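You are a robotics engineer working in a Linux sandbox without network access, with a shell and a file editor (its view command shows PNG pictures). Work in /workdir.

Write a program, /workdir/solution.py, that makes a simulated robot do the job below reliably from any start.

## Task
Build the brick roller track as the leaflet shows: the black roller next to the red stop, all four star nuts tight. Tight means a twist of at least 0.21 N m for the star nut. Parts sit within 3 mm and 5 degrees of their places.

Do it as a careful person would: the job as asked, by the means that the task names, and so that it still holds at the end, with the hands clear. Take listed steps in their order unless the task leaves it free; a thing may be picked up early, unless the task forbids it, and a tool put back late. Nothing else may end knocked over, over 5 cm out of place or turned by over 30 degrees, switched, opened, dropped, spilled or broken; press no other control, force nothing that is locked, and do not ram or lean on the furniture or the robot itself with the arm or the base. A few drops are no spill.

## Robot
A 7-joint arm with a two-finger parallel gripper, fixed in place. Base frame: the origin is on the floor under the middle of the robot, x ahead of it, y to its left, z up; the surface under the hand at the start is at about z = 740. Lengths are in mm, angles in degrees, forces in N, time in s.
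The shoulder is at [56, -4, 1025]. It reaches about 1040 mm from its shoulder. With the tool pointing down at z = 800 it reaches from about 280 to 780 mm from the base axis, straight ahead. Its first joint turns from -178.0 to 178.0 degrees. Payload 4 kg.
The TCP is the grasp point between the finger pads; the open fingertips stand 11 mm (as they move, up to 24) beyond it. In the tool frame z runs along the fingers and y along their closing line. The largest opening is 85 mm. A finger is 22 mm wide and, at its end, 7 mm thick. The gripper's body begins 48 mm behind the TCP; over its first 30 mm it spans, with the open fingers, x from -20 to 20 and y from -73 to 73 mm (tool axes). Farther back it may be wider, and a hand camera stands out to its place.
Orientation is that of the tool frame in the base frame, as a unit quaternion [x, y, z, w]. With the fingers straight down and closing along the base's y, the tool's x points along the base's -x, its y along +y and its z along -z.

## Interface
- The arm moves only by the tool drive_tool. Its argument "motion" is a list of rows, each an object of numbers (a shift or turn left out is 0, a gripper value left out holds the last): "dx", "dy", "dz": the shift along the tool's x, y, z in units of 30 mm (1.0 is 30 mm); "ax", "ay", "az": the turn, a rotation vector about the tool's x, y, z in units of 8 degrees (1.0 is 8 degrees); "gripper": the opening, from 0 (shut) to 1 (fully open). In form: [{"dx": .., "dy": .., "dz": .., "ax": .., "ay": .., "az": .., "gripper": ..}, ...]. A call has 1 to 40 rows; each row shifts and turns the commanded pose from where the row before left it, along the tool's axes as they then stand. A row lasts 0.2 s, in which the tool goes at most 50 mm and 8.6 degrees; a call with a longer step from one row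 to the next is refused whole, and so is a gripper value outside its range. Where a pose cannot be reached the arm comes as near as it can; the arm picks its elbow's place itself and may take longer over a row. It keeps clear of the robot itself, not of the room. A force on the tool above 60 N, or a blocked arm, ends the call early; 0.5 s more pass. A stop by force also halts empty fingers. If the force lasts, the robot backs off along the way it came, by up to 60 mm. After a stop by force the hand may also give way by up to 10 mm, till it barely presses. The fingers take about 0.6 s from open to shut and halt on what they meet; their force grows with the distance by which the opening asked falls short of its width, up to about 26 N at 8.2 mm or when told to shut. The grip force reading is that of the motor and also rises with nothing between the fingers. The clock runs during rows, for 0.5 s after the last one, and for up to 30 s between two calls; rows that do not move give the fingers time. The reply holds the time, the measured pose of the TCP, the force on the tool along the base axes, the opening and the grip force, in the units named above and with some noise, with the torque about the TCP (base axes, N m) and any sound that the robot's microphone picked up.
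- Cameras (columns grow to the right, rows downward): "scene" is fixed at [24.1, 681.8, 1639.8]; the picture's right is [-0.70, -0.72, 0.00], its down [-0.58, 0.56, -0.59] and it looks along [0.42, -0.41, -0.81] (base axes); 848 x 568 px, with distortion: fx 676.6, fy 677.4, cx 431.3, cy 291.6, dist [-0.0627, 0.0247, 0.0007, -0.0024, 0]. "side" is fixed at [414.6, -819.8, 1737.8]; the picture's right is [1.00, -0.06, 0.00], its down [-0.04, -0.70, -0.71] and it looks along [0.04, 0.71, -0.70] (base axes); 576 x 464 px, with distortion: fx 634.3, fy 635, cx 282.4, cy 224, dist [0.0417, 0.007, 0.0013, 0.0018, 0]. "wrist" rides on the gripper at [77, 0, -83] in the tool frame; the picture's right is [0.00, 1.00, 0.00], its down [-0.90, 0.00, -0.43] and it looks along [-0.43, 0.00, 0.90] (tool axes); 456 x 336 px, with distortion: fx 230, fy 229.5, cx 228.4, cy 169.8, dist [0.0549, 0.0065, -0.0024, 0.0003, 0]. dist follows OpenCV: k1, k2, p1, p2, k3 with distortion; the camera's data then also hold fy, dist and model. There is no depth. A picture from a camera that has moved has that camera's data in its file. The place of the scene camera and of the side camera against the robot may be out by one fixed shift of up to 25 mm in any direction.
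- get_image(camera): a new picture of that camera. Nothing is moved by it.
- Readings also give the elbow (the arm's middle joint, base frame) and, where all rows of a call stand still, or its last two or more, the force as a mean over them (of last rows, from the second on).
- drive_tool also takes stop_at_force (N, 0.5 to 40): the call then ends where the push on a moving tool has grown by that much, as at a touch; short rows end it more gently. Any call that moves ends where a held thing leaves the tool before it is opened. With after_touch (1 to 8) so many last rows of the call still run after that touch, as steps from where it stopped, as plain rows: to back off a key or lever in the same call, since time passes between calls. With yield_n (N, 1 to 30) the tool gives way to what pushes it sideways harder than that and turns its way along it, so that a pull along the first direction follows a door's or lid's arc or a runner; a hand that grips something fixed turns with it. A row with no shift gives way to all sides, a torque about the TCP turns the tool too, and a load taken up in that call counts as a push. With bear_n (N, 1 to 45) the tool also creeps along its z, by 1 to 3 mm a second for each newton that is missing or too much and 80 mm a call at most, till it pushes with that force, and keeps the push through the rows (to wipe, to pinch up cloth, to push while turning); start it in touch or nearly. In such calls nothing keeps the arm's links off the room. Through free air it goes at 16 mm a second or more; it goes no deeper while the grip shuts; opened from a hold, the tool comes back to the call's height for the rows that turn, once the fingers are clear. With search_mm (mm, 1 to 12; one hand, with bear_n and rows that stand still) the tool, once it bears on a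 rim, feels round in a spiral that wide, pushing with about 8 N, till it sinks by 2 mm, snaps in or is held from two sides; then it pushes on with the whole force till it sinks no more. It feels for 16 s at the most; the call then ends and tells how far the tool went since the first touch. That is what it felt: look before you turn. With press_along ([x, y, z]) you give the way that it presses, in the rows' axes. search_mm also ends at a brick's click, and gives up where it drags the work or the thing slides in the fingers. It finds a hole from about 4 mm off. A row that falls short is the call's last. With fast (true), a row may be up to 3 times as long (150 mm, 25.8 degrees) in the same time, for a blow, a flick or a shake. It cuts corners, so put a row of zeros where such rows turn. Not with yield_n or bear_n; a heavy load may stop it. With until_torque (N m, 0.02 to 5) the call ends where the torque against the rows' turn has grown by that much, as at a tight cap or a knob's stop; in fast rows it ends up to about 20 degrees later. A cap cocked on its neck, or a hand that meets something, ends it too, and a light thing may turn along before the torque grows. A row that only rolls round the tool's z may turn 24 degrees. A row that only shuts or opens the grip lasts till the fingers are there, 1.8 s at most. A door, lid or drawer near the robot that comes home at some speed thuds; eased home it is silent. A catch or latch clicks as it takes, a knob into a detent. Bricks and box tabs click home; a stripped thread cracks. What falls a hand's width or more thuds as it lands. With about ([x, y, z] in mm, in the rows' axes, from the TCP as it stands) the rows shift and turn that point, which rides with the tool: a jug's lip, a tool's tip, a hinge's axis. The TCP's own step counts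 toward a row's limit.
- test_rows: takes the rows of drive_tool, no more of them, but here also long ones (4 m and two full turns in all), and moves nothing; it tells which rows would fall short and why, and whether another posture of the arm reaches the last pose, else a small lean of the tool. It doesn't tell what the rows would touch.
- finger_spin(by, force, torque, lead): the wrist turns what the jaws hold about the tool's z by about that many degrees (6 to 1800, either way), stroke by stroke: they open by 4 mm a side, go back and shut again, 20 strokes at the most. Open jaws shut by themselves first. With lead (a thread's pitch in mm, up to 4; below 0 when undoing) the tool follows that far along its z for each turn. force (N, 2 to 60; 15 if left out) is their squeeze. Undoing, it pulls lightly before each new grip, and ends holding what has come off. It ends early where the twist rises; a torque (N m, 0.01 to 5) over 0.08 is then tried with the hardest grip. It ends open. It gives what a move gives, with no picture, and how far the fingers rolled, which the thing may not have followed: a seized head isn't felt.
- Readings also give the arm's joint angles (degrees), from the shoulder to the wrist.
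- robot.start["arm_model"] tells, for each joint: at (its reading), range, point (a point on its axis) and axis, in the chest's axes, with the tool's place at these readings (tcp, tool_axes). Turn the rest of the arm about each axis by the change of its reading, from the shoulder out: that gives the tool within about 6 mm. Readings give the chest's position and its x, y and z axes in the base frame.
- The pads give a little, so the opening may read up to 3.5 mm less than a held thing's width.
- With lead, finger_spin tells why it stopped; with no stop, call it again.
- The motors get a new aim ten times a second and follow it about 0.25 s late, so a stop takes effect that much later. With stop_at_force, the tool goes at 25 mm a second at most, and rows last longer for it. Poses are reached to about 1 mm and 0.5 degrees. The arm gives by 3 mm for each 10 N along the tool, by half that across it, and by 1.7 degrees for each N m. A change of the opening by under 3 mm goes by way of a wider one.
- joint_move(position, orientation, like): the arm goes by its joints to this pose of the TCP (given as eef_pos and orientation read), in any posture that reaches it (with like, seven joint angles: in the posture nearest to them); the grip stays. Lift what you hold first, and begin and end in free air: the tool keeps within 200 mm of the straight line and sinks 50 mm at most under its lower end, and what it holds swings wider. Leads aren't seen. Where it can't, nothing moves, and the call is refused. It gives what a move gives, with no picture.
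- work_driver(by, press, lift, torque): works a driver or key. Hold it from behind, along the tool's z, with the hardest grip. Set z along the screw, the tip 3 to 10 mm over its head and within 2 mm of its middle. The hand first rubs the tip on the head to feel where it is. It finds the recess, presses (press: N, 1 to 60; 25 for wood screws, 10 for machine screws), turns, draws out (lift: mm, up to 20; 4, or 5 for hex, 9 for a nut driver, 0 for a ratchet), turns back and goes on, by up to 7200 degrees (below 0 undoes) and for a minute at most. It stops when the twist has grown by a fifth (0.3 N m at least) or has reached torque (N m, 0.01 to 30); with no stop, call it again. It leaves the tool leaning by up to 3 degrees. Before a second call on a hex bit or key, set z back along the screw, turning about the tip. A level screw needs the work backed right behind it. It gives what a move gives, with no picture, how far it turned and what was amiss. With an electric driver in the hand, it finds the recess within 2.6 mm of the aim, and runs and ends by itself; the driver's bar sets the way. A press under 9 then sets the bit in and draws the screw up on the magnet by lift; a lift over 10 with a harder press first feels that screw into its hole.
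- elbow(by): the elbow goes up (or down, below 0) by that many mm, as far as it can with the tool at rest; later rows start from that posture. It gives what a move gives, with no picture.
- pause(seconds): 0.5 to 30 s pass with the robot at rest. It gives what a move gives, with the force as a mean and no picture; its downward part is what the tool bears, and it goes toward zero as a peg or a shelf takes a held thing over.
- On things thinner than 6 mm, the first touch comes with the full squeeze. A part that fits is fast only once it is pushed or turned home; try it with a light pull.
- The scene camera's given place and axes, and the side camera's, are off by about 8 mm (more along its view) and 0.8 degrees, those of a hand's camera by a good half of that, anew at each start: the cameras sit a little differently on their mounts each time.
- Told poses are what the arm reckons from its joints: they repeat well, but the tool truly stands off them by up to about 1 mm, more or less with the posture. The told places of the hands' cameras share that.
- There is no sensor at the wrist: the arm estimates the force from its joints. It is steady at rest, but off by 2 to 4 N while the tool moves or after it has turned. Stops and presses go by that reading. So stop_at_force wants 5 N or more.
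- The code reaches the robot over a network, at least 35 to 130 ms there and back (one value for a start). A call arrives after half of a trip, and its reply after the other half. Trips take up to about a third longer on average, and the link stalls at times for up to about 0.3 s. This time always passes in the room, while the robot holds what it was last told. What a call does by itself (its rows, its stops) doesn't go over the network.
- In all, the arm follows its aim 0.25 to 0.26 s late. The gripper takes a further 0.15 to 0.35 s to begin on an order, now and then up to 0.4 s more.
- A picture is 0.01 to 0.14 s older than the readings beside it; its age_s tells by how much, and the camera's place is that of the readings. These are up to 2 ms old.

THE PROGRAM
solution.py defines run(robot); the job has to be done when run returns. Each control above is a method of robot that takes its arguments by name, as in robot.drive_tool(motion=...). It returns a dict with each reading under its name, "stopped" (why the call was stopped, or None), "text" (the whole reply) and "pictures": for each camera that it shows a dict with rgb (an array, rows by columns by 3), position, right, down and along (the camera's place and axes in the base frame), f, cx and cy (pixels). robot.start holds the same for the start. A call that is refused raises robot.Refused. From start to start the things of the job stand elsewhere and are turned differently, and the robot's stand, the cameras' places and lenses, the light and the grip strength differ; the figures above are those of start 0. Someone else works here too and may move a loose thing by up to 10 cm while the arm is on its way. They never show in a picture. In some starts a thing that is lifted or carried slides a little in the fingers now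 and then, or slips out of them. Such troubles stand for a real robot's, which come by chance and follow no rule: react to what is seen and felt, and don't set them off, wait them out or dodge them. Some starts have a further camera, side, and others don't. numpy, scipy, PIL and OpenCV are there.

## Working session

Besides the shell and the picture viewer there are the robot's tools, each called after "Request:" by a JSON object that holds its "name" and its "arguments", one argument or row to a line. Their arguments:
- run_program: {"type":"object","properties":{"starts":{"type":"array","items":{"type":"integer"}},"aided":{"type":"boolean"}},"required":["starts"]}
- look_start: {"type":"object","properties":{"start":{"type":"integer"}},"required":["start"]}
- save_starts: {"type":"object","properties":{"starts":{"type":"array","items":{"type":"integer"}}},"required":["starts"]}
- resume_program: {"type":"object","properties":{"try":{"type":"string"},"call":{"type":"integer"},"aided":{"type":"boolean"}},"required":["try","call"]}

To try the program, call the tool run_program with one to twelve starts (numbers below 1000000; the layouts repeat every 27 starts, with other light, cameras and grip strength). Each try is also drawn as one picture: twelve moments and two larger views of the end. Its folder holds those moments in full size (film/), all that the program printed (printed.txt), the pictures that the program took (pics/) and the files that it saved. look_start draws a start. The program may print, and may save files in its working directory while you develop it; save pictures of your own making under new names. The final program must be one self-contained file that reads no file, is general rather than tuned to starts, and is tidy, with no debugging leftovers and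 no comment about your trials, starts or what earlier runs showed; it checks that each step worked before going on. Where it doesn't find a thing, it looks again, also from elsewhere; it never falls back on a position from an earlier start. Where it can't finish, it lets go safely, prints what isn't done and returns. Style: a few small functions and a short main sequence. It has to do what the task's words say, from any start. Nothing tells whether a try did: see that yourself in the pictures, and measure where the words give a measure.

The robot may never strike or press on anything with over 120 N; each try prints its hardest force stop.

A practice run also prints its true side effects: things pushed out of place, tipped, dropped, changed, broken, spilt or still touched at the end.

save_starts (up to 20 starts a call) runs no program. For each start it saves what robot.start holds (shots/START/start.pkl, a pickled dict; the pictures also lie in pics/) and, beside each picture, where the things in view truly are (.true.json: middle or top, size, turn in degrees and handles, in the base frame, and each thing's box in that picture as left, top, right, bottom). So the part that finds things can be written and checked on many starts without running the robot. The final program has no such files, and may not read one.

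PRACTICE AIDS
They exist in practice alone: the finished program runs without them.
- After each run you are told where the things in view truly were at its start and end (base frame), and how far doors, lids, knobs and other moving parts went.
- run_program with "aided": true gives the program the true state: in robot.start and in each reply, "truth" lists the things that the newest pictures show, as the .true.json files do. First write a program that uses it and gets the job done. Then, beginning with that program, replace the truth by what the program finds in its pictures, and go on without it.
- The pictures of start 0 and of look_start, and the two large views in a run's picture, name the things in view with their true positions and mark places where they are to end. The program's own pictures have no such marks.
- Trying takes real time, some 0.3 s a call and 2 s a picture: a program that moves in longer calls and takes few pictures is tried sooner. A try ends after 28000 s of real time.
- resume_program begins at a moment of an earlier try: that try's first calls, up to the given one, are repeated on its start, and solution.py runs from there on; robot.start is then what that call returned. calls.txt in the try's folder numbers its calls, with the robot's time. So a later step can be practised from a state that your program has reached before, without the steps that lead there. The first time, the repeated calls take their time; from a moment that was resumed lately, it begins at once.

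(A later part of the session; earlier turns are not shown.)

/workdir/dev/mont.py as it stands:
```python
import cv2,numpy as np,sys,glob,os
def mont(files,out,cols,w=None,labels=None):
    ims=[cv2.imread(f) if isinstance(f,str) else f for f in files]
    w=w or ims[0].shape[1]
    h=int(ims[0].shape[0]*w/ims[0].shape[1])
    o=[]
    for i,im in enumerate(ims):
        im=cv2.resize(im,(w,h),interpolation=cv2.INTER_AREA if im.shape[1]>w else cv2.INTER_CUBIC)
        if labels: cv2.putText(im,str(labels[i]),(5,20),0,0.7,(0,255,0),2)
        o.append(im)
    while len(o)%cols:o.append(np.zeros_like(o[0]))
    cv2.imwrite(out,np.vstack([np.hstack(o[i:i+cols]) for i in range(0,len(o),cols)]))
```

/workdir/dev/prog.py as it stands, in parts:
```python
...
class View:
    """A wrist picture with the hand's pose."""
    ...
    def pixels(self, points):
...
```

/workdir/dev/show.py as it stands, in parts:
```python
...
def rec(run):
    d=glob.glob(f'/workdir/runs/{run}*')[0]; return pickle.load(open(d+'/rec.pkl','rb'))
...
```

```bash
cd /workdir; cat src/p2_vision.py
```

```text
# ------------------------------------------------------------------ pictures

def log_colour(rgb):
    """The logarithms of red to green and of blue to green."""
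    log = np.log(rgb.astype(np.float32) + 6)
    return log[..., ::2] - log[..., 1:2]


def ramp(values, low, high):
    return np.clip((values - low) / (high - low), 0, 1).astype(np.float32)


def tool_pose(reading):
    return frame(reading["eef_pos"], Rotation.from_quat(reading["orientation"]).as_rotvec(degrees=True))


class Camera:
    """What is known of the wrist camera: its seat on the hand and the wood's colour in it."""

    def __init__(self, start):
        picture = start["pictures"]["wrist"]
        axes = Rotation.from_matrix(np.transpose([picture[k] for k in ("right", "down", "along")]))
        self.mount = inv(tool_pose(start)) @ frame(picture["position"], axes.as_rotvec(degrees=True))
        self.wood = None

    def learn_wood(self, views):
        """Takes the wood's colour from the warmer half of what lies on the table's level ahead."""
        ahead = np.dstack([*np.meshgrid(np.linspace(480, 780, 40), np.linspace(-250, 650, 90)), np.full((90, 40), TABLE)])
        colours = np.vstack([sample(log_colour(v.rgb), v.pixels(ahead))[sample(v.clear, v.pixels(ahead)) > 0.9]
                             for v in views])
        warmth = colours[:, 0] - colours[:, 1]
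        self.wood = np.median(colours[warmth > np.percentile(warmth, 40)], 0)


class View:
    """A wrist picture with the hand's pose."""

    def __init__(self, camera, picture, hand, opening):
        self.camera, self.picture, self.rgb, self.hand = camera, picture, picture["rgb"], hand
        self.maps = {}
        self.clear = np.pad(np.ones(np.subtract(self.rgb.shape[:2], 6), np.float32), 3)  # where no finger is
        for solid in moved(hand, fingers(opening)):
            outline = self.pixels(corners(solid._replace(half=solid.half + 2)))
            cv2.fillConvexPoly(self.clear, cv2.convexHull(outline.round().astype(np.int32)), 0)

    @property
    def pose(self):
        return self.hand @ self.camera.mount

    def pixels(self, points):
        q, lens = apply(inv(self.pose), points), self.picture
        x, y = (np.clip(q[..., i] / np.maximum(q[..., 2], 1), -3, 3) for i in (0, 1))
        k1, k2, p1, p2, _ = lens["dist"]
        r2 = x * x + y * y
        scale = 1 + k1 * r2 + k2 * r2 * r2
        return np.stack([lens["f"] * (x * scale + 2 * p1 * x * y + p2 * (r2 + 2 * x * x)) + lens["cx"],
                         lens["fy"] * (y * scale + 2 * p2 * x * y + p1 * (r2 + 2 * y * y)) + lens["cy"]], -1)

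    def colour(self, name):
        """How much each pixel is of that colour, from 0 to 1; "light" is plain brightness."""
        if not self.maps:
            tint = log_colour(self.rgb) - self.camera.wood
            wooden = tint[norm(tint, axis=-1) < 0.1]
            red, blue = np.moveaxis(tint - (np.median(wooden, 0) if len(wooden) > 5000 else 0), -1, 0)
            cool = 3 * blue - 1.9 * red
            green = np.ascontiguousarray(self.rgb[..., 1])
            light = np.float32((green + 6.0) / (cv2.medianBlur(green, 71) + 6.0))
            grey = np.minimum(ramp(cool, 0.1, 0.85), ramp(cool, 1.8, 1.25))
            self.maps = dict(blue=ramp(cool, 1.0, 2.0), yellow=ramp(cool, -0.4, -1.4), red=ramp(red, 0.12, 0.42),
                             grey=grey, white=ramp(light, 0.9, 1.6) * ramp(grey, 0, 0.4),
                             wood=ramp(np.hypot(red, blue), 0.16, 0.06), light=light)
        return self.maps[name]


def sample(image, pixels):
    pixels = pixels.astype(np.float32)
    return cv2.remap(image, pixels[..., 0], pixels[..., 1], cv2.INTER_LINEAR)


# ------------------------------------------------------------------ fitting a part to pictures

def edges_in_sight(view, thing, others):
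    """Of the outline and of the marks: the points, their directions and the way their map falls, and that map."""
    eye = apply(inv(thing.pose), view.pose[:3, 3])
    others = moved(inv(thing.pose), others)
    points, along, first, second = thing.kind.outline.transpose(1, 0, 2)
    rim = ((eye - points) * first).sum(1) * ((eye - points) * second).sum(1) < 0
    yield np.stack([points, along, first + second])[:, rim & in_sight(eye, points, others)], thing.kind.colour
    points, along, bright, face = thing.kind.marks.transpose(1, 0, 2)
    facing = (unit(eye - points) * face).sum(1) > 0.35
    yield np.stack([points, along, -bright])[:, facing & in_sight(eye, points, others)], "light"


def find_edges(view, pose, edges, colour, reach):
    """Rows of: model point, pixels per mm across the edge, offset of the edge seen, on the outline."""
    points = apply(pose, edges[0])
    pixels = view.pixels(points)
    slope = np.stack([view.pixels(points + step) - pixels for step in np.eye(3) / 10], -1) * 10
    tangent, outward = (np.einsum("nij,nj->ni", slope, v @ pose[:3, :3].T) for v in edges[1:])
    across = unit(tangent[:, ::-1] * (1, -1))
    across *= np.sign((across * outward).sum(1, keepdims=True))
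    steps = np.arange(-reach - 1.5, reach + 1.6, 0.5)
    line = pixels[:, None] + steps[:, None] * across[:, None]
    profile = sum(sample(view.colour(colour), line + k * unit(tangent)[:, None]) for k in (-1, 0, 1)) / 3
    fall = np.maximum(profile[:, :-4] - profile[:, 4:], 0)
    steps = steps[2:-2]
    peak = steps[np.argmax(fall * np.exp(-0.5 * (steps / reach) ** 2), 1)]
    weight = fall ** 2 * (np.abs(steps - peak[:, None]) < 1.6)
    offset = (weight * steps).sum(1) / (weight.sum(1) + 1e-9)
    offset[(weight.max(1) < 0.15 ** 2) | (np.abs(peak) > reach)] = np.nan
    seen = sample(view.clear, line)[:, len(steps) // 2 - 1:len(steps) // 2 + 6].min(1) > 0.9
    return np.c_[points, np.einsum("ni,nij->nj", across, slope), offset, np.full(len(points), colour != "light")][seen]


def motion_slopes(edges, pivot):
    """How the edges' pixels move with small shifts and turns about the pivot's axes."""
    slope, arm = edges[:, 3:6] @ pivot[:3, :3], apply(inv(pivot), edges[:, :3])
    return np.c_[slope, np.radians(np.cross(arm, slope))]


LEVEL = (20, 20, 0, 0, 0, 10)
FREE = (20, 20, 20, 20, 20, 20)


def fit(views, thing, slack=LEVEL, reaches=(6, 4, 3, 2, 2), others=(), pivot=None, calibrate=False):
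    """Moves the thing, as far as its slack about the pivot lets it, onto its edges in the views.

    With calibrate the camera's seat is corrected too. Returns the share of edges that agree.
    """
    groups = [(view, *group) for view in views for group in edges_in_sight(view, thing, others) if group[0].size]
    pivot = frame(thing.pose[:3, 3]) if pivot is None else pivot
    slack = np.r_[slack, np.array([5, 5, 5, 1, 1, 1]) * calibrate, 0.5]
    total = np.zeros(13)
    for reach in reaches:
        rows = [np.zeros((0, 14))]
        for view, edges, colour in groups:
            found = find_edges(view, thing.pose, edges, colour, reach)
            rows.append(np.c_[motion_slopes(found, pivot), -motion_slopes(found, view.pose), found[:, [7, 6]]])
        rows = np.vstack(rows)
        hit = ~np.isnan(rows[:, 13])
        if hit.sum() < 10:
            return 0.0
        slopes, offsets, step = rows[hit, :13] * slack, rows[hit, 13], np.zeros(13)
        for tolerance in np.geomspace(reach, reach / 4, 8):
            weighted = slopes.T / (1 + ((offsets - slopes @ step) / tolerance) ** 2) ** 2
            step = np.linalg.solve(weighted @ slopes + np.eye(13), weighted @ offsets - total)
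        total[:12] += step[:12]
        change = step * slack
        thing.pose = pivot @ frame(change[:3], change[3:6]) @ inv(pivot) @ thing.pose
        pivot = pivot @ frame(change[:3])
        views[0].camera.mount = views[0].camera.mount @ frame(change[6:9], change[9:12])
    return float((np.abs(offsets - slopes @ step) < 1).sum() / len(hit))


# ------------------------------------------------------------------ searching the table

CELL = 2.0
GRID = np.stack(np.meshgrid(np.arange(150, 1150, CELL), np.arange(-700, 1100, CELL), indexing="ij"), -1)


def mosaic(views, colour, height):
    """A top-down map of a colour at this height above the table."""
    points = np.dstack([GRID, np.full(GRID.shape[:2], TABLE + height)])
    total, weights = 0, 1e-6
    for view in views:
        pixels = view.pixels(points)
        weight = sample(view.clear, pixels) * unit(view.pose[:3, 3] - points)[..., 2] ** 8
        total, weights = total + weight * sample(view.colour(colour), pixels), weights + weight
    return (total / weights).astype(np.float32)


def template(length, width, yaw):
    """Plus over a part's footprint and minus over a band around it."""
    reach = int(np.hypot(length, width) / 2 / CELL) + 8
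    cells = np.arange(-reach, reach + 1) * CELL
    points = np.stack(np.meshgrid(cells, cells, [0], indexing="ij"), -1)[:, :, 0]
    outside = distance(box((0, 0, 0), (length, width, 999), width / 2 * (length < 40), (0, 0, yaw)), points)
    inner, band = outside < -1, (outside > 4) & (outside < 13)
    return (inner / inner.sum() - band / band.sum()).astype(np.float32)


def candidates(views, kind, allowed=True):
    """Poses on the table where the views show something like this kind, the likeliest first."""
    length, width, height = kind.size
    image = mosaic(views, kind.colour, height - 2 if kind is SPACER else height / 2 + 3 * (kind is ROLLER))
    yaws = np.arange(0, 180, 450 / length) if length > 40 else [0]
    score, turn = np.full(image.shape, -1, np.float32), np.zeros(image.shape)
    for yaw in yaws:
        response = cv2.filter2D(image, -1, template(length, width, yaw))
        turn[response > score] = yaw
        score = np.maximum(score, response)
    score *= allowed
    for _ in range(40):
        cell = np.unravel_index(score.argmax(), score.shape)
        if score[cell] < 0.25:
            return
        pose = frame((*GRID[cell], TABLE + height / 2), (0, 0, turn[cell]))
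        yield float(score[cell]), Thing(kind, pose)
        around = Solid(pose, np.array([length * 0.6 + 8, width * 0.6 + 8, 999]), 0)
        score[distance(around, np.dstack([GRID, GRID[..., 0] * 0 + TABLE])) < 0] = -1


def run_of(flags, start):
    """The first and last index of the run of true flags around the start, bridging small gaps."""
    flags = cv2.morphologyEx(flags.astype(np.uint8)[None], cv2.MORPH_CLOSE, np.ones((1, 15)))[0]
    gaps = np.r_[-1, np.flatnonzero(flags == 0), len(flags)]
    return gaps[gaps < start].max() + 1, gaps[gaps > start].min() - 1


def find_room(views, bed):
    """The table's top, and as solids the wall behind it and the leaflet that stands behind the bed."""
    wood = mosaic(views, "wood", 0)
    xs, ys = GRID[:, 0, 0], GRID[0, :, 1]
    x, y = bed.pose[:2, 3]
    row, column = np.searchsorted(xs, x), np.searchsorted(ys, y)
    beside = (np.abs(ys - y) > 300) & (np.abs(ys - y) < 520)
    front, back = xs[list(run_of(np.percentile(wood[:, beside], 65, axis=1) > 0.5, row))]
    share = np.percentile(wood[(xs > front + 10) & (xs < back - 10)], 75, axis=0)
    right, left = ys[list(run_of((share > 0.5) | (np.abs(ys - y) < 400), column))]
    rear = corners(bed.solids[0])[:, 0].max()
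    behind = np.median(wood[:, np.abs(ys - y) < 120], 1)
    foot = xs[(xs > rear + 4) & (behind < 0.4)].min()
    paper = wood[np.searchsorted(xs, foot + 8)] < 0.4
    first, last = ys[list(run_of(paper & (np.abs(ys - y) < 400), column))]
    leaflet = frame((foot, (first + last) / 2, TABLE), (0, 16, 0))
    top = box(((front + back) / 2, (right + left) / 2, TABLE - 25), (back - front, left - right, 50))
    wall = box((back + 50, y, 1300), (100, 3000, 1200))
    return top, [wall, *moved(leaflet, [box((15, 0, 150), (30, last - first, 310))])]
```

```bash
cd /workdir; cat src/p3_arm.py src/p4_plan.py
```

```text
# ------------------------------------------------------------------ the arm

SHOULDER = np.array([60.0, 0, 1025])
UPPER_ARM, FOREARM, HAND_LENGTH = 421, 314, 309.5
UP = np.array([0, 0, 1.0])


def hand_at(at, yaw, tilt=0):
    """Fingers down; at yaw 0 the camera is on the -x side, and a positive tilt raises it."""
    return frame(at, (0, 0, yaw)) @ frame(turn=(0, 180 + tilt, 0))


def bearing(point):
    return np.degrees(np.arctan2(point[1] - SHOULDER[1], point[0] - SHOULDER[0]))


def wrist_of(hand):
    return hand[:3, 3] - HAND_LENGTH * hand[:3, 2]


def heading(hand):
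    """The yaw of the closing line, counted so that turning to it never crosses the wrist's stop."""
    outward = bearing(wrist_of(hand))
    return outward + (np.degrees(np.arctan2(-hand[0, 1], hand[1, 1])) - outward) % 360 - 360


def in_reach(hand, margin=0):
    """Whether the arm gets there with its elbow up and its wrist joints in range."""
    line = wrist_of(hand) - SHOULDER
    span = norm(line)
    if not 290 + margin < span < 729 - margin or norm(line[:2]) < 150:
        return False
    line /= span
    along = (span ** 2 + UPPER_ARM ** 2 - FOREARM ** 2) / (2 * span)
    forearm = unit((span - along) * line - np.sqrt(UPPER_ARM ** 2 - along ** 2) * unit(UP - line[2] * line))
    bend = np.degrees(np.arccos(forearm @ hand[:3, 2]))
    roll = heading(hand) + 180 - bearing(wrist_of(hand))
    return bend < 114 - margin and abs(roll) < 165 - 2 * margin


def path(start, goal, step=45, long_way=False):
    """Poses a row apart along the straight line; long_way turns the way the wrist's stop allows."""
    spin = heading(goal) - heading(start) if long_way else 0
    rest = twist(inv(frame(turn=(0, 0, spin)) @ start) @ goal)[3:]
    count = int(max(apart(start, goal) / step, (abs(spin) + norm(rest)) / 8)) + 1
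    poses = []
    for k in np.arange(1, count + 1) / count:
        poses.append(frame(turn=(0, 0, spin * k)) @ start @ frame(turn=rest * k))
        poses[-1][:3, 3] = start[:3, 3] * (1 - k) + goal[:3, 3] * k
    return poses


class Arm:
    """Moves by poses in the base frame. The aim is the pose last commanded; a load pushes the tool off it."""

    def __init__(self, robot):
        self.robot, self.reading = robot, robot.start
        self.camera = Camera(robot.start)
        self.aim = self.pose
        self.load = self.hold = None  # the thing in the hand, and its pose in the tool's frame

    @property
    def pose(self):
        return tool_pose(self.reading)

    @property
    def width(self):
        return self.reading["width"]

    def follow(self, poses, opening=None, rest=0, **options):
        """Drives through the poses; false where a stop that was asked for ended the move."""
        steps = [twist(inv(a) @ b) / (30, 30, 30, 8, 8, 8) for a, b in zip([self.aim, *poses], poses)]
        rows = [dict(zip(("dx", "dy", "dz", "ax", "ay", "az"), step.tolist())) for step in steps]
        rows += [{"dx": 0.0} for _ in range(rest)]
        if opening is not None:
            rows[0]["gripper"] = opening / OPEN
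        for first in range(0, len(rows), 40):
            self.reading = self.robot.drive_tool(motion=rows[first:first + 40], **options)
            if self.reading["stopped"]:
                self.aim = self.pose
                if not options or "left the tool" in self.reading["stopped"]:
                    raise Trouble(self.reading["stopped"])
                return False
        self.aim = [self.aim, *poses][-1]
        return True

    def go(self, goal, step=45, **options):
        return self.follow(path(self.aim, goal, step), **options)

    def rise(self, height, step=45, **options):
        return self.go(raised(self.aim, height), step, **options)

    def correct(self, goal, step=45, **options):
        """Moves by as much as the tool is measured to be off the goal."""
        self.aim = self.pose
        return self.go(goal, step, rest=2, **options)

    def grip(self, opening):
        self.follow([], opening, rest=1)

    def look(self):
        picture = self.robot.get_image(camera="wrist")["pictures"]["wrist"]
        return View(self.camera, picture, self.pose, min(self.width, OPEN))

    def raise_elbow(self, goal):
        """Goes to the goal by the joints, into the posture with the elbow up."""
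        outward = bearing(wrist_of(goal))
        self.reading = self.robot.joint_move(
            position=goal[:3, 3].tolist(), orientation=Rotation.from_matrix(goal[:3, :3]).as_quat().tolist(),
            like=[float(a) for a in (outward, 15, 0, 90, 0, 70, heading(goal) + 180 - outward)])
        self.aim = self.pose

# ------------------------------------------------------------------ the bench and ways across it

class Bench:
    """All that is known to stand on the table."""

    def __init__(self, bed, top, room):
        self.bed, self.top, self.room = bed, top, room
        self.loose, self.seated = [], []

    @property
    def track(self):
        return [self.bed, *self.seated]

    def parts(self, without=None):
        return solids_of(thing for thing in self.track + self.loose if thing is not without)

    def obstacles(self, without=None):
        return [self.top, *self.room, *self.parts(without)]


def hand_clearance(hand, opening, solids):
    return clearance(solids, apply(hand, hand_points(round(opening))))


def drawn_in(hand, always=False):
    """The pose moved level to where the hand can turn freely: toward the robot, or with always also away."""
    out = (wrist_of(hand) - SHOULDER) * (1, 1, 0)
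    return frame(unit(out) * 380 - out) @ hand if always or norm(out) > 380 else hand


def route(start, goal, solids, points):
    """A way up, across and down on which these points of hand and load stay clear, over the studs if it can."""
    room = min(12, *(clearance(solids, apply(pose, points)) - 1 for pose in (start, goal)))
    for level, inward in product((860, 900, 950, 1010, 825, 790, 0), (False, True)):
        first, last = (raised(pose, max(0, level - apply(pose, points)[:, 2].min())) for pose in (start, goal))
        stops = [first, last]
        if inward:
            middle = path(drawn_in(first), drawn_in(last), long_way=True)
            stops[1:1] = drawn_in(first), drawn_in(middle[len(middle) // 2], always=True), drawn_in(last)
        across = [pose for a, b in zip(stops, stops[1:]) for pose in path(a, b, long_way=True)]
        if all(in_reach(pose) for pose in across) and all(
                clearance(solids, apply(pose, points)) > room
                for a, b in zip([first, *across], across) for pose in path(a, b, 20)):
            poses = path(start, first) + across + path(last, goal)
            return [b for a, b in zip([start, *poses], poses) if not np.allclose(a, b)] or [goal]
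    return None


def travel(arm, bench, goal, opening=None):
    """Takes the hand and its load to the goal by a clear way."""
    points = hand_points(round(min(OPEN, max(arm.width, opening or 0))))
    if arm.load:
        points = np.vstack([points, apply(arm.hold, skin(arm.load.kind.solids, 8))])
    poses = route(arm.aim, goal, bench.obstacles(arm.load), points)
    if poses is None:
        raise Trouble("no clear way for the hand")
    arm.follow(poses, opening, rest=2)


# ------------------------------------------------------------------ choosing a grasp

Grasp = namedtuple("Grasp", "cost hand width swing")  # the hand's pose in the part's frame
QUARTER_TURNS = Rotation.create_group("O").as_matrix()
PLAY = 12  # how much wider than a part the fingers open


def turned(rotation):
    pose = np.eye(4)
    pose[:3, :3] = rotation
    return pose


def grip_frames(thing, up):
    """Frames in the part with z toward "up" and y along a possible closing line, with its size in them."""
    kind = thing.kind
    if kind in (SPACER, NUT) and abs(up[2]) > 0.7:
        flip = frame(turn=(0 if up[2] > 0 else 180, 0, 0))
        return [(flip @ frame(turn=(0, 0, yaw)), kind.size) for yaw in range(0, 360, 60 if kind is NUT else 20)]
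    best = max(rotation[:, 2] @ up for rotation in QUARTER_TURNS)
    frames = [(turned(r), np.abs(r.T @ kind.size)) for r in QUARTER_TURNS if r[:, 2] @ up > best - 1e-6]
    return [(pose, size) for pose, size in frames if size[1] < OPEN - PLAY]


def grasps(thing, ups, tilts, swings=(0,)):
    """Grasps with the pads low on the part's sides; a swing is a turn that closing gives the part."""
    found = []
    for up in ups:
        for (pose, (length, width, height)), tilt, swing in product(grip_frames(thing, up), tilts, swings):
            sin, cos = np.sin(np.radians(tilt)), np.cos(np.radians(tilt))
            for shift, depth in product((0, 8, -8, 16, -16, 24), (min(height - 2, 24), min(height - 2, 24) - 4)):
                if abs(shift) <= length / 2 and depth > 6:
                    centre = (-shift, 0, height / 2 - depth + 10 * cos + 11 * abs(sin))
                    hand = pose @ hand_at(centre, 0, tilt) @ frame((0, 0, 10 - fingertip(width)))
                    x, _, z = apply(inv(hand) @ pose, (15 - length / 2, 0, height / 2))
                    blind = x - 77 > 0.12 * (z + 83)  # the camera would not see the far hole
                    cost = (abs(tilt - 10) / 2 + abs(shift) * (0.7 if length > 40 else 8) + 3 * abs(swing)
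                            - 3 * depth + blind * (5 if thing.kind is PLATE else 40))
                    found.append(Grasp(cost, hand, width, swing))
    return sorted(found, key=lambda grasp: grasp.cost)


def hand_for(thing, grasp):
    """The hand's pose and opening for taking the thing where it lies."""
    swung = frame(turn=(0, 0, grasp.swing)) @ thing.pose
    swung[:3, 3] = thing.pose[:3, 3]
    return swung @ grasp.hand, grasp.width + PLAY + abs(grasp.swing)


def hand_fits(hand, opening, solids, lift, room):
    """Whether the hand can come straight down to this pose from that height."""
    return (hand[2, 2] < -0.4 and in_reach(hand, 4) and in_reach(raised(hand, lift), 2)
            and all(hand_clearance(raised(hand, h), opening, solids) > room for h in (0, 12, lift / 2, lift)))


def plan(bench, thing, options, goals, lift):
    """The best of these grasps with which the thing can be taken and put at one of the goals."""
    others = bench.obstacles(thing)
    for room in (1.5, 0.2):
        for grasp in options:
            hand, opening = hand_for(thing, grasp)
            if not in_reach(hand, 4):
                continue
            goal = next((g for g in goals if hand_fits(g @ grasp.hand, grasp.width + 8, others, lift, room)), None)
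            if goal is not None and hand_fits(hand, opening, others + thing.solids * (not grasp.swing), LOOK, room):
                return grasp, goal
    return None


def alike(kind, pose):
    """The poses in which a part of this kind sits just as in the given one."""
    spins = range(0, 360, 20 if kind is SPACER else 15 if kind is NUT else 180)
    rolls = (0, 10, -10, 20, -20, 30, -30) if kind is ROLLER else (0,) if kind is PLATE else (0, 180)
    return [pose @ frame(turn=(0, 0, spin)) @ frame(turn=(roll, 0, 0)) for roll in rolls for spin in spins]
```

```bash
cd /workdir; cat src/p5_work.py; cat dev/harness.py dev/wrapper.py dev/build.sh; cat solution.py
```

```text
# ------------------------------------------------------------------ looking round

LOOK = 70  # height of the close look over a grasp
SURVEY = [hand_at((*(SHOULDER[:2] + polar(radius, angle)), 1080), angle - 180, tilt)
          for radius, tilt, angles in ((420, 10, (-25, 3, 31, 59)), (600, 38, (62, 44, 20, -2, -24)))
          for angle in angles]


def survey(arm):
    """Pictures of the whole table from above all that stands on it."""
    views = []
    arm.rise(max(0, 1080 - arm.pose[2, 3]), opening=OPEN)
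    for pose in SURVEY:
        arm.follow(path(arm.aim, pose, long_way=True), rest=2)
        views.append(arm.look())
    return views


def nearest(views, thing, count=4):
    """The views that show the thing best."""
    points = corners(thing.solids[0])[None]
    return sorted(views, key=lambda v: -sample(v.clear, v.pixels(points)).mean() / apart(v.pose, thing.pose))[:count]


def open_table(bench):
    """Which cells of the map are on the table and not behind the leaflet."""
    points = np.dstack([GRID, np.full(GRID.shape[:2], TABLE)])
    leaflet = bench.room[1]
    behind = Solid(leaflet.pose @ frame((200, 0, 0)), leaflet.half + (200, 0, 100), 0)
    return (distance(bench.top, points - 20 * UP) < 0) & (distance(behind, points) > 0)


def spot(views, bench, kind, known):
    """The best-fitting part of this kind in the views that is none of the known solids."""
    for score, thing in candidates(views, kind, open_table(bench)):
        if score < 0.4:
            return
        if clearance(known, thing.pose[None, :3, 3]) < 3:
            continue
        if kind is ROLLER:
            thing.pose = raised(thing.pose, 3)
        if kind is NUT:
            tries = [Thing(NUT, thing.pose @ frame(turn=(0, 0, yaw))) for yaw in (0, 20, 40)]
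            thing = max(tries, key=lambda t: fit(nearest(views, t), t, reaches=(3, 2)))
        if fit(nearest(views, thing), thing, reaches=(5, 4, 3, 2, 2)) > 0.5:
            known += thing.solids
            yield thing


def brightness(views, thing):
    points = apply(thing.pose, [[(x, y, 14) for x in range(-40, 41, 10)] for y in (-6, 0, 6)])
    seen = np.concatenate([sample(v.colour("light"), v.pixels(points))[sample(v.clear, v.pixels(points)) > 0.9]
                           for v in views])
    return np.mean(seen)


def take_stock(views, bench):
    """Finds the parts that are not yet in their places."""
    known = solids_of(bench.track)
    bench.loose = []
    for kind in KINDS:
        wanted = kind.count - sum(part.kind is kind for part in bench.seated)
        bench.loose += [thing for _, thing in zip(range(wanted), spot(views, bench, kind, known))]
    rollers = [thing for thing in bench.loose if thing.kind is ROLLER]
    if rollers and not any(part.black for part in bench.seated):
        min(rollers, key=lambda roller: brightness(views, roller)).black = True


def locate_bed(arm, bench, views=(), calibrate=False):
    """Measures the bed from several sides, and takes along what sits on it."""
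    views = list(views)
    for at, yaw, tilt in (((30, -40, 200), 0, 30), ((60, -70, 170), 0, 40), ((0, -110, 220), -90, 25),
                          ((0, -80, 210), -90, 5), ((-30, -50, 200), -180, 30)):
        pose = bench.bed.pose @ hand_at(at, yaw, tilt)
        if in_reach(pose, 2):
            travel(arm, bench, pose, OPEN)
            views.append(arm.look())
    before = bench.bed.pose
    if fit(views, bench.bed, LEVEL, (8, 6, 4, 3, 2, 2, 2), bench.parts(bench.bed), calibrate=calibrate) < 0.6:
        raise Trouble("the track bed was not found")
    shift(bench.seated, bench.bed.pose @ inv(before))


def explore(arm):
    """Finds the bed, corrects the camera's seat on it, and finds the room and the parts."""
    arm.rise(max(0, 1100 - arm.pose[2, 3]), opening=OPEN)
    arm.raise_elbow(hand_at((450, 0, 1080), -180, 10))
    views = survey(arm)
    arm.camera.learn_wood(views)
    _, bed = next(candidates(views, BED))
    if bed.pose[1, 0] > 0:
        bed.pose = bed.pose @ frame(turn=(0, 0, 180))
    fit(views, bed, reaches=(8, 6, 4))
    bench = Bench(bed, *find_room(views, bed))
    locate_bed(arm, bench, views, calibrate=True)
    bench.top, bench.room = find_room(views, bed)
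    take_stock(views, bench)
    rollers = [thing.pose[:3, 3] for thing in bench.loose if thing.kind is ROLLER]
    x, y, _ = np.mean(rollers, 0)
    bench.room += [box((x + side, y, TABLE + 10), (8, 260, 20)) for side in (60, -60)]
    return bench


# ------------------------------------------------------------------ taking and placing

def look_closely(arm, bench, thing, reaches):
    """Corrects where the thing lies from one picture; trouble if it is not about there."""
    before = thing.pose
    agreement = fit([arm.look()], thing, reaches=reaches, others=bench.parts(thing))
    if agreement < 0.45 or apart(before, thing.pose) > 12:
        thing.pose = before
        raise Trouble(f"the {thing.kind.name} is not where it was seen")


def pick(arm, bench, thing, grasp):
    """Takes the thing into the hand."""
    hand, opening = hand_for(thing, grasp)
    travel(arm, bench, raised(hand, LOOK), opening)
    look_closely(arm, bench, thing, (10, 6, 4, 3, 2))
    arm.correct(raised(hand_for(thing, grasp)[0], 30))
    look_closely(arm, bench, thing, (6, 4, 3, 2))
    if not arm.correct(hand_for(thing, grasp)[0], 15, stop_at_force=12):
        raise Trouble(f"the fingers met something over the {thing.kind.name}")
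    look_closely(arm, bench, thing, (4, 3, 2))
    arm.grip(0)
    if abs(arm.width - grasp.width + 1) > 3:
        raise Trouble(f"the {thing.kind.name} is not between the fingers")
    arm.load, arm.hold = thing, inv(grasp.hand)
    if not grasp.swing:
        arm.hold[[0, 2], 3] = (inv(arm.pose) @ thing.pose)[[0, 2], 3]
    arm.rise(40, 15, rest=2)
    see_hold(arm)


def see_hold(arm):
    """Looks whether the load has sunk or swung between the pads, and returns the picture."""
    view, thing = arm.look(), arm.load
    thing.pose = before = arm.pose @ arm.hold
    pads = frame(apply(arm.pose, (0, 0, fingertip(arm.width) - 10)), (0, 0, heading(arm.pose)))
    if thing.kind is not ROLLER and fit([view], thing, (0.1, 0.5, 2, 0, 2, 0.3), (10, 6, 4, 2, 2), pivot=pads) > 0.4:
        x, _, z, _, swing, _ = twist(inv(pads) @ thing.pose @ inv(before) @ pads)
        if abs(z) + abs(np.radians(swing)) * thing.kind.size[0] / 2 > 2:
            arm.hold = inv(arm.pose) @ pads @ frame((x, 0, z), (0, swing, 0)) @ inv(pads) @ before
    thing.pose = arm.pose @ arm.hold
    return view


def load_offsets(arm, goal):
    """How far the two ends of the load are from where they would be at the goal."""
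    ends = np.array([(1, 0, 0), (-1, 0, 0)]) * max(0, arm.load.kind.size[0] / 2 - 15)
    return apply(arm.pose @ arm.hold, ends) - apply(goal, ends)


def entry_height(kind, seat):
    """How far over its seat a part is just clear of the studs, pins or slots that take it."""
    if kind is STOP:
        return 20
    if kind is ROLLER:
        return 14
    return STUD_TOP - seat[2, 3] + kind.size[2] / 2


def line_up(arm, bench, seat, lift):
    """Brings the load over its seat."""
    view, bed = see_hold(arm), Thing(BED, bench.bed.pose)
    fit([view], bed, (0.2, 0.2, 0, 0, 0, 0.05), (3, 2), bench.parts(bench.bed))
    goal = raised(bed.pose @ seat, lift)
    for _ in range(5):
        if norm(load_offsets(arm, goal) * (1, 1, 0.4), axis=1).max() < 0.7:
            break
        arm.correct(goal @ inv(arm.hold))


def enter(arm, bench, seat):
    """Lowers the load a little way onto its studs or pins or into its slots, till both ends have gone in."""
    entry = entry_height(arm.load.kind, seat)
    for _ in range(5):
        line_up(arm, bench, seat, entry + 4)
        above = arm.aim
        arm.rise(-12, 4, rest=2, stop_at_force=12)
        see_hold(arm)
        if load_offsets(arm, bench.bed.pose @ seat)[:, 2].max() < entry - 4:
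            return
        arm.go(above, 4, rest=2)
    raise Trouble(f"the {arm.load.kind.name} does not go onto its seat")


def press_home(arm, bench, seat):
    """Lowers the load till it rests, and checks that this is on its seat."""
    goal = bench.bed.pose @ seat
    for _ in range(3):
        arm.rise(-load_offsets(arm, goal)[:, 2].mean() - 3, 15, rest=2, stop_at_force=15)
        if norm(load_offsets(arm, goal).mean(0)) < 3:
            return
        arm.go(arm.pose, rest=2)
        see_hold(arm)
    raise Trouble(f"the {arm.load.kind.name} does not go down")


def draw_bed_forward(arm, bench):
    """Slides the bed by the plate in the hand away from the leaflet, as far as the rack and the parts allow."""
    around = bench.room[2:] + solids_of(thing for thing in bench.loose if thing is not arm.load)
    points = skin(bench.bed.solids[:1], 5)
    way = next((d for d in range(30) if clearance(around, points - (d + 1, 0, 0)) < 4), 30)
    start = arm.pose[:3, 3]
    for _ in range(3):
        left = way - (start - arm.pose[:3, 3])[0]
        if left > 1.5 and norm(arm.reading["wrist_force"]) < 30:
            arm.go(frame((-left, 0, 0)) @ arm.aim, 4, rest=2)
    shift(bench.track, frame((arm.pose[:3, 3] - start) * (1, 1, 0)))


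def let_go(arm, lift):
    arm.go(arm.pose)
    arm.grip(arm.width + 8)
    arm.load = None
    arm.rise(lift, rest=2)


def mount(arm, bench, kind, seat, black=False):
    things = [t for t in bench.loose if t.kind is kind and t.black == black]
    thing = min(things, key=lambda t: norm(t.pose[:3, 3] - SHOULDER))
    lift = entry_height(kind, seat) + 10
    found = plan(bench, thing, grasps(thing, [thing.pose[2, :3]], range(0, 61, 5)), alike(kind, bench.bed.pose @ seat), lift)
    if not found:
        raise Trouble("no grasp")
    grasp, goal = found
    seat = inv(bench.bed.pose) @ goal
    pick(arm, bench, thing, grasp)
    travel(arm, bench, raised(goal, lift) @ inv(arm.hold))
    enter(arm, bench, seat)
    press_home(arm, bench, seat)
    if not bench.seated:
        draw_bed_forward(arm, bench)
    let_go(arm, max(lift, 60))
    thing.pose = bench.bed.pose @ seat
    bench.loose.remove(thing)
    bench.seated.append(thing)
    if len(bench.seated) == 1:
        locate_bed(arm, bench)


def steps():
    """The leaflet's steps: each part's kind and its seat in the bed's frame."""
    sides = (-62, 62)
    yield from ((PLATE, frame((0, y, 24))) for y in sides)
    yield STOP, frame((PIN_LINE, 0, 39), (0, 0, 90))
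    yield from ((ROLLER, frame((x, 0, 34), (0, 0, 90))) for x in SLOTS)
    yield from ((KEEPER, frame((0, y, 49))) for y in sides)
    yield from ((SPACER, frame((x, y, 64))) for x, y in STUDS)
    yield from ((RAIL, frame((0, y, 81))) for y in sides)


def run(robot):
    arm = Arm(robot)
    bench = explore(arm)
    for kind, seat in steps():
        mount(arm, bench, kind, seat, kind is ROLLER and seat[0, 3] == SLOTS[0])
import sys,pickle,traceback,time,functools
import numpy as np, cv2
import prog
from prog import *
np.set_printoptions(precision=2,suppress=True,linewidth=250)
LOG=open('log.txt','w'); REC=[]; S={}
def log(*a): print(*a,file=LOG,flush=True)
def things(r):
    t=r.get('truth'); return (t['things'] if isinstance(t,dict) else t) if t else []
def yaw(p): return np.degrees(np.arctan2(p[1,0],p[0,0]))
class Spy:
    def __init__(s,robot): s.r=robot; s.start=robot.start; s.Refused=robot.Refused; s.n=0; s.last=robot.start; s.npic=0
    def __getattr__(s,name):
        f=getattr(s.r,name)
        def g(**kw):
            s.n+=1
            try: r=f(**kw)
            except s.Refused as e: log('  #%d %s REFUSED %s'%(s.n,name,e)); raise
            if name=='get_image':
                s.npic+=1; S['truth']=things(r)
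                REC.append(dict(n=s.n,pic=r['pictures'][kw['camera']],width=s.last['width'],hand=tool_pose(s.last),truth=S['truth'],step=S.get('step')))
            elif 'eef_pos' in r:
                s.last=r
                log('  #%d %s t%.0f %s F%s T%s w%.1f j%s %s %s'%(s.n,len(kw.get('motion',[])) or name,r['time'],r['eef_pos'],r['wrist_force'],r['ft_torque'],r['width'],np.round(r['joint angles']).astype(int).tolist(),{k:v for k,v in kw.items() if k not in('motion','position','orientation','like')} or '',(r['stopped'] or '')[:160]))
            return r
        return g
def wrap(name,before=None,after=None):
    if not hasattr(prog,name): return
    f=getattr(prog,name)
    @functools.wraps(f)
    def g(*a,**k):
        t=time.process_time(); ctx=before(*a,**k) if before else None
        try: r=f(*a,**k)
        except Trouble as e:
            log('TROUBLE in',name,e); raise
        if after: after(r,ctx,time.process_time()-t,*a,**k)
        return r
    setattr(prog,name,g)
def fit_after(r,p0,dt,views,thing,*a,**k):
    if len(views)>1 and thing.kind is not BED: return
    ax=k.get('pivot',frame(p0[:3,3]))
    d=twist(inv(ax)@thing.pose@inv(p0)@ax)
    names={'side plate':'slotted side plate','roller':'steel roller'}
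    tr=[t for t in S.get('truth',[]) if t['name'] in(names.get(thing.kind.name,thing.kind.name),'brake roller' if thing.kind is ROLLER else '')]
    e=min([thing.pose[:3,3]-t['centre']+(0,0,47*(thing.kind is BED)) for t in tr],key=norm,default=np.zeros(0))
    log('    fit',thing.kind.name.split()[-1],'hand' if 'pivot' in k else '','q%.2f'%r,'d',d.round(1),'at',thing.pose[:3,3].round(1),'%.1f'%yaw(thing.pose),'err',e.round(1))
    if REC: REC[-1].setdefault('fits',[]).append((thing.kind.name,thing.pose.copy(),p0,r))
wrap('fit',lambda views,thing,*a,**k:thing.pose.copy(),fit_after)
def plan_after(r,c,dt,bench,thing,*a,**k):
    if r:
        h=thing.pose@r[0].hand; g=r[1]@r[0].hand
        log('  plan %.1fs'%dt,thing.kind.name,thing.pose[:3,3],'cost %.0f tilt %.0f/%.0f swing %d head %.0f/%.0f'%(r[0].cost,np.degrees(np.arcsin(h[2,0])),np.degrees(np.arcsin(g[2,0])),r[0].swing,heading(h),heading(g)),'hold',inv(r[0].hand)[:3,3])
    else: log('  plan %.1fs NONE'%dt,thing.kind.name,thing.pose[:3,3])
wrap('plan',None,plan_after)
def mount_before(arm,bench,kind,seat,*a,**k):
    S['step']=(kind.name,seat[:2,3].tolist()); S['bench']=bench; S['arm']=arm
    S.setdefault('states',{})[S['spy'].n]=pickle.dumps((arm.camera,bench.bed.pose,bench.top,bench.room,[(t.kind.name,t.pose,t.black) for t in bench.loose],[(t.kind.name,t.pose,t.black) for t in bench.seated]))
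    log('STEP',S['spy'].n,kind.name,seat[:3,3])
wrap('mount',mount_before)
def stock_after(r,c,dt,views,bench,*a,**k):
    log('STOCK %.1fs'%dt,[(t.kind.name[-4:],*t.pose[:3,3].round().astype(int).tolist(),round(yaw(t.pose)))+(('B',) if t.black else ()) for t in bench.loose])
wrap('take_stock',None,stock_after)
def off_after(r,c,dt,arm,bench,seat,*a): log('    off',load_offsets(arm,bench.bed.pose@seat).round(1).tolist(),'defl',(arm.pose[:3,3]-arm.aim[:3,3]).round(1))
for n in('line_up','enter','press_home'): wrap(n,None,off_after)
for n in('pick','travel','look_closely'): wrap(n)
KN={k.name:k for k in KINDS+(BED,)}
def restore(arm,run,n):
    st=pickle.load(open(f'/workdir/runs/{run}/rec.pkl','rb'))['states'][n]
    arm.camera,bp,top,room,loose,seated=pickle.loads(st)
    S['arm']=arm
    b=Bench(Thing(BED,bp),top,room); b.loose=[Thing(KN[n],p,k) for n,p,k in loose]; b.seated=[Thing(KN[n],p,k) for n,p,k in seated]
    return b
def main(robot,f=None):
    spy=S['spy']=Spy(robot); t=time.process_time()
    try: (f or prog.run)(spy)
    except Exception:
        log(traceback.format_exc()); print(S.get('step'),traceback.format_exc()[-500:])
    finally:
        pickle.dump(dict(rec=REC,states=S.get('states'),camera=S['arm'].camera if 'arm' in S else None),open('rec.pkl','wb'))
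        print('cpu %.0f'%(time.process_time()-t))
globals().update({k:v for k,v in vars(prog).items() if callable(v) and not k.startswith('_')})
import sys; sys.path.insert(0,'/workdir/dev')
import harness
def run(robot): harness.main(robot)
cd /workdir; cat src/p*.py > dev/prog.py
import sys; sys.path.insert(0,'/workdir/dev')
import harness
from harness import *
def setup(robot):
    arm=Arm.__new__(Arm); arm.robot=robot; arm.reading=robot.pause(seconds=0.5); arm.aim=arm.pose; arm.load=None
    b=restore(arm,'018_start0',331)
    r=[t for t in b.loose if t.kind is RAIL][0]; b.loose.remove(r); r.pose=b.bed.pose@frame((0,62,81)); b.seated.append(r)
    return arm,b
def f(robot):
    arm,b=setup(robot)
    nut=min(b.loose,key=lambda t:norm(t.pose[:2,3]-(540,-183)))
    for yaw,tilt,z in((-180,0,40),(-180,50,15),(-90,60,15),(-90,30,30),(-270,30,30)):
        travel(arm,b,hand_at(nut.pose[:3,3]+(0,0,z+25),yaw,tilt)@frame((-35,0,0)),85); v=arm.look(); fit([v],nut)
def run(robot): harness.main(robot,f)
```

```bash
cd /workdir; cat dev/t17.py; cat dev/show.py; cat dev/sm.sh dev/lg.sh; ls runs/019_start0 runs/019_start0/pics; cat runs/019_start0/log.txt
```

```text
from show import *
D=rec('019'); cam=D['camera']; V=[View(cam,r['pic'],r['hand'],85) for r in D['rec']]
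t=Thing(NUT,frame((539.5,-183,747.5),(0,0,-9.5))); print(fit(V,t,(5,5,3,0,0,10)),twist(t.pose))
ims=[]
for d in (0,1):
  for v in V:
    u=v.pixels(t.pose[:3,3]).round().astype(int); k=4
    im=draw(v,[t]*d,k); im=np.pad(im,((200,200),(200,200),(0,0)))
    c=im[u[1]*k+30:u[1]*k+370,u[0]*k+30:u[0]*k+370]
    ims.append((255*(c/255.)**.6).astype(np.uint8))
mont(ims,'a.png',5,300)
"""show.py RUN n1 n2 ... : montage of the pictures of these calls with the fits drawn; prints truth"""
from data import *
from mont import mont
import sys,glob
KN={k.name:k for k in KINDS+(BED,)}
def rec(run):
    d=glob.glob(f'/workdir/runs/{run}*')[0]; return pickle.load(open(d+'/rec.pkl','rb'))
def view(D,n):
    r=[r for r in D['rec'] if r['n']>=n][0]; return r,View(D['camera'],r['pic'],r['hand'],min(85,r['width']))
if __name__=='__main__':
    D=rec(sys.argv[1]); ims=[]; ns=[int(a) for a in sys.argv[2:] if a.isdigit()]
    for n in ns:
        r,v=view(D,n); ims.append(draw(v,[Thing(KN[f[0]],f[1]) for f in r.get('fits',[]) if 'raw' not in sys.argv]))
        if 'truth' in sys.argv:
            for t in r['truth']: print(n,t['name'],t['centre'],t['yaw'],t['tilt'],t['foot_top_z'])
    mont(ims,'/workdir/dev/a.png',2 if len(ims)<5 else 3,700 if len(ims)<5 else 520,ns)
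# per-step summary of a run
grep -E "^STEP|plan|  off|TROUBLE|stopped" /workdir/runs/$1*/log.txt | sed -e 's/ T\[[^]]*\]//' -e 's/j\[[^]]*\]//' -e 's/  */ /g' -e 's/,//g' -e 's/\[ /[/g' -e 's/: the force on the tool.*//' -e "s/{'stop_at_force': /SF/" -e 's/ hold .*//' -e 's/plan [0-9.]*s [a-z ]*//' | awk '/^STEP/{printf "\n%s",$0;next}{printf " |%s",$0}' | cut -c1-${2:-420}; echo
# lg.sh RUN FROM TO : compact log between two call numbers
awk -v a=$2 -v b=${3:-99999} '/^  #/{n=substr($1,2)+0} n>=a&&n<=b' /workdir/runs/$1*/log.txt | sed -e 's/ T\[[^]]*\]//' -e 's/j\[[^]]*\]//' -e 's/  */ /g' -e 's/\[ /[/g' -e 's/,//g' -e "s/{'stop_at_force': /SF/" -e 's/: the force on the tool.*//' | cut -c1-150
runs/019_start0:
calls.txt
film
film.png
log.txt
pics
printed.txt
rec.pkl
solution.py

runs/019_start0/pics:
393_wrist.json
393_wrist.png
395_wrist.json
395_wrist.png
397_wrist.json
397_wrist.png
399_wrist.json
399_wrist.png
402_wrist.json
402_wrist.png
  #1 pause t495 [623.5, 238.6, 905.3] F[-0.3, -2.1, -0.4] T[0.31, -0.04, -0.14] w26.0 j[-29, 69, -73, 78, 25, 51, 64] {'seconds': 0.5} 
  #2 21 t500 [503.7, -182.6, 814.0] F[-1.3, -1.2, 0.1] T[-0.1, -0.1, -0.02] w85.2 j[-40, 42, -27, 97, 25, 47, 1]  
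  #4 14 t504 [514.5, -184.1, 761.7] F[0.0, 1.0, -1.2] T[0.02, -0.23, -0.28] w85.2 j[-59, 59, -25, 136, 22, -48, 32]  
  #6 21 t509 [539.2, -201.4, 758.3] F[-1.1, -0.1, 0.4] T[-0.05, -0.09, -0.12] w85.2 j[-62, 100, -85, 44, 36, 100, 108]  
  #8 11 t512 [539.4, -211.4, 785.5] F[0.4, -1.4, -0.8] T[0.27, -0.02, 0.08] w85.2 j[-65, 83, -80, 69, 49, 83, 91]  
  #10 29 t518 [539.5, -152.8, 785.8] F[-1.2, -0.9, -2.7] T[-0.23, -0.14, -0.1] w85.2 j[18, 49, 29, 100, 16, 35, -102]  
```

View /workdir/start0/pics/000_scene.png

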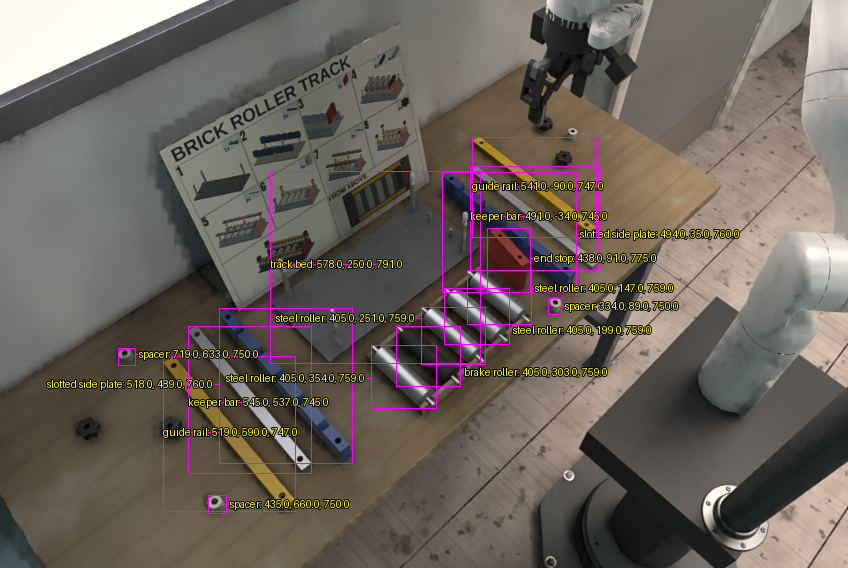

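```bash
cd /workdir/dev; cat > t18.py <<'EOF'
from show import *
import prog
D=rec('019'); cam=D['camera']; V=[View(cam,r['pic'],r['hand'],85) for r in D['rec']]
ims=[]
for v in V:
    u=v.pixels(np.array((539.8,-183.9,752))).round().astype(int); k=8
    im=cv2.resize(v.rgb,None,fx=k,fy=k,interpolation=cv2.INTER_CUBIC); im=np.pad(im,((400,400),(400,400),(0,0)))
    c=im[u[1]*k+60:u[1]*k+740,u[0]*k+60:u[0]*k+740]
    ims.append((255*(c/255.)**.45).astype(np.uint8))
mont(ims,'a.png',3,480)
EOF
python3 t18.py; cat data.py mont.py
```

```text
from prog import *
import pickle,prog
np.set_printoptions(precision=2,suppress=True,linewidth=200)
def load(s,f=None):
    L=pickle.load(open(f or f'/workdir/data/survey{s}.pkl','rb'))
    cam=Camera(dict(L[0]['read'],pictures={'wrist':L[0]['pic']}))
    V={}
    for l in L:
        if l.get('cam')=='wrist': V.setdefault(l['tag'],[]).append(View(cam,l['pic'],tool_pose(l['read']),l['read']['width']))
    cam.learn_wood(V['survey'])
    tr=[l for l in L if l.get('tag')=='scene']
    tr=tr[0]['truth'] if tr else None; tr=tr['things'] if isinstance(tr,dict) else tr
    return cam,V,tr
def draw(view,things,k=2,reach=None):
    im=cv2.resize(view.rgb[:,:,::-1],None,fx=k,fy=k,interpolation=cv2.INTER_CUBIC)
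    def dot(u,c): cv2.circle(im,tuple(np.round(((u+.5)*k-.5)*8).astype(int).tolist()),5,c,-1,cv2.LINE_AA,3)
    for t in things:
      for g,c in edges_in_sight(view,t,solids_of(x for x in things if apart(x.pose,t.pose)>5)):
        if not g.size: continue
        e=find_edges(view,t.pose,g,c,reach or 2)
        for u,o in zip(view.pixels(e[:,:3]),e[:,6]): dot(u,(0,255,0) if abs(o)<1 else (0,0,255))
    return im
def yaw(p): return np.degrees(np.arctan2(p[1,0],p[0,0]))
NAMES={'slotted side plate':PLATE,'keeper bar':KEEPER,'guide rail':RAIL,'steel roller':ROLLER,'brake roller':ROLLER,'end stop':STOP,'spacer':SPACER,'track bed':BED}
import cv2,numpy as np,sys,glob,os
def mont(files,out,cols,w=None,labels=None):
    ims=[cv2.imread(f) if isinstance(f,str) else f for f in files]
    w=w or ims[0].shape[1]
    h=int(ims[0].shape[0]*w/ims[0].shape[1])
    o=[]
    for i,im in enumerate(ims):
        im=cv2.resize(im,(w,h),interpolation=cv2.INTER_AREA if im.shape[1]>w else cv2.INTER_CUBIC)
        if labels: cv2.putText(im,str(labels[i]),(5,20),0,0.7,(0,255,0),2)
        o.append(im)
    while len(o)%cols:o.append(np.zeros_like(o[0]))
    cv2.imwrite(out,np.vstack([np.hstack(o[i:i+cols]) for i in range(0,len(o),cols)]))
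```

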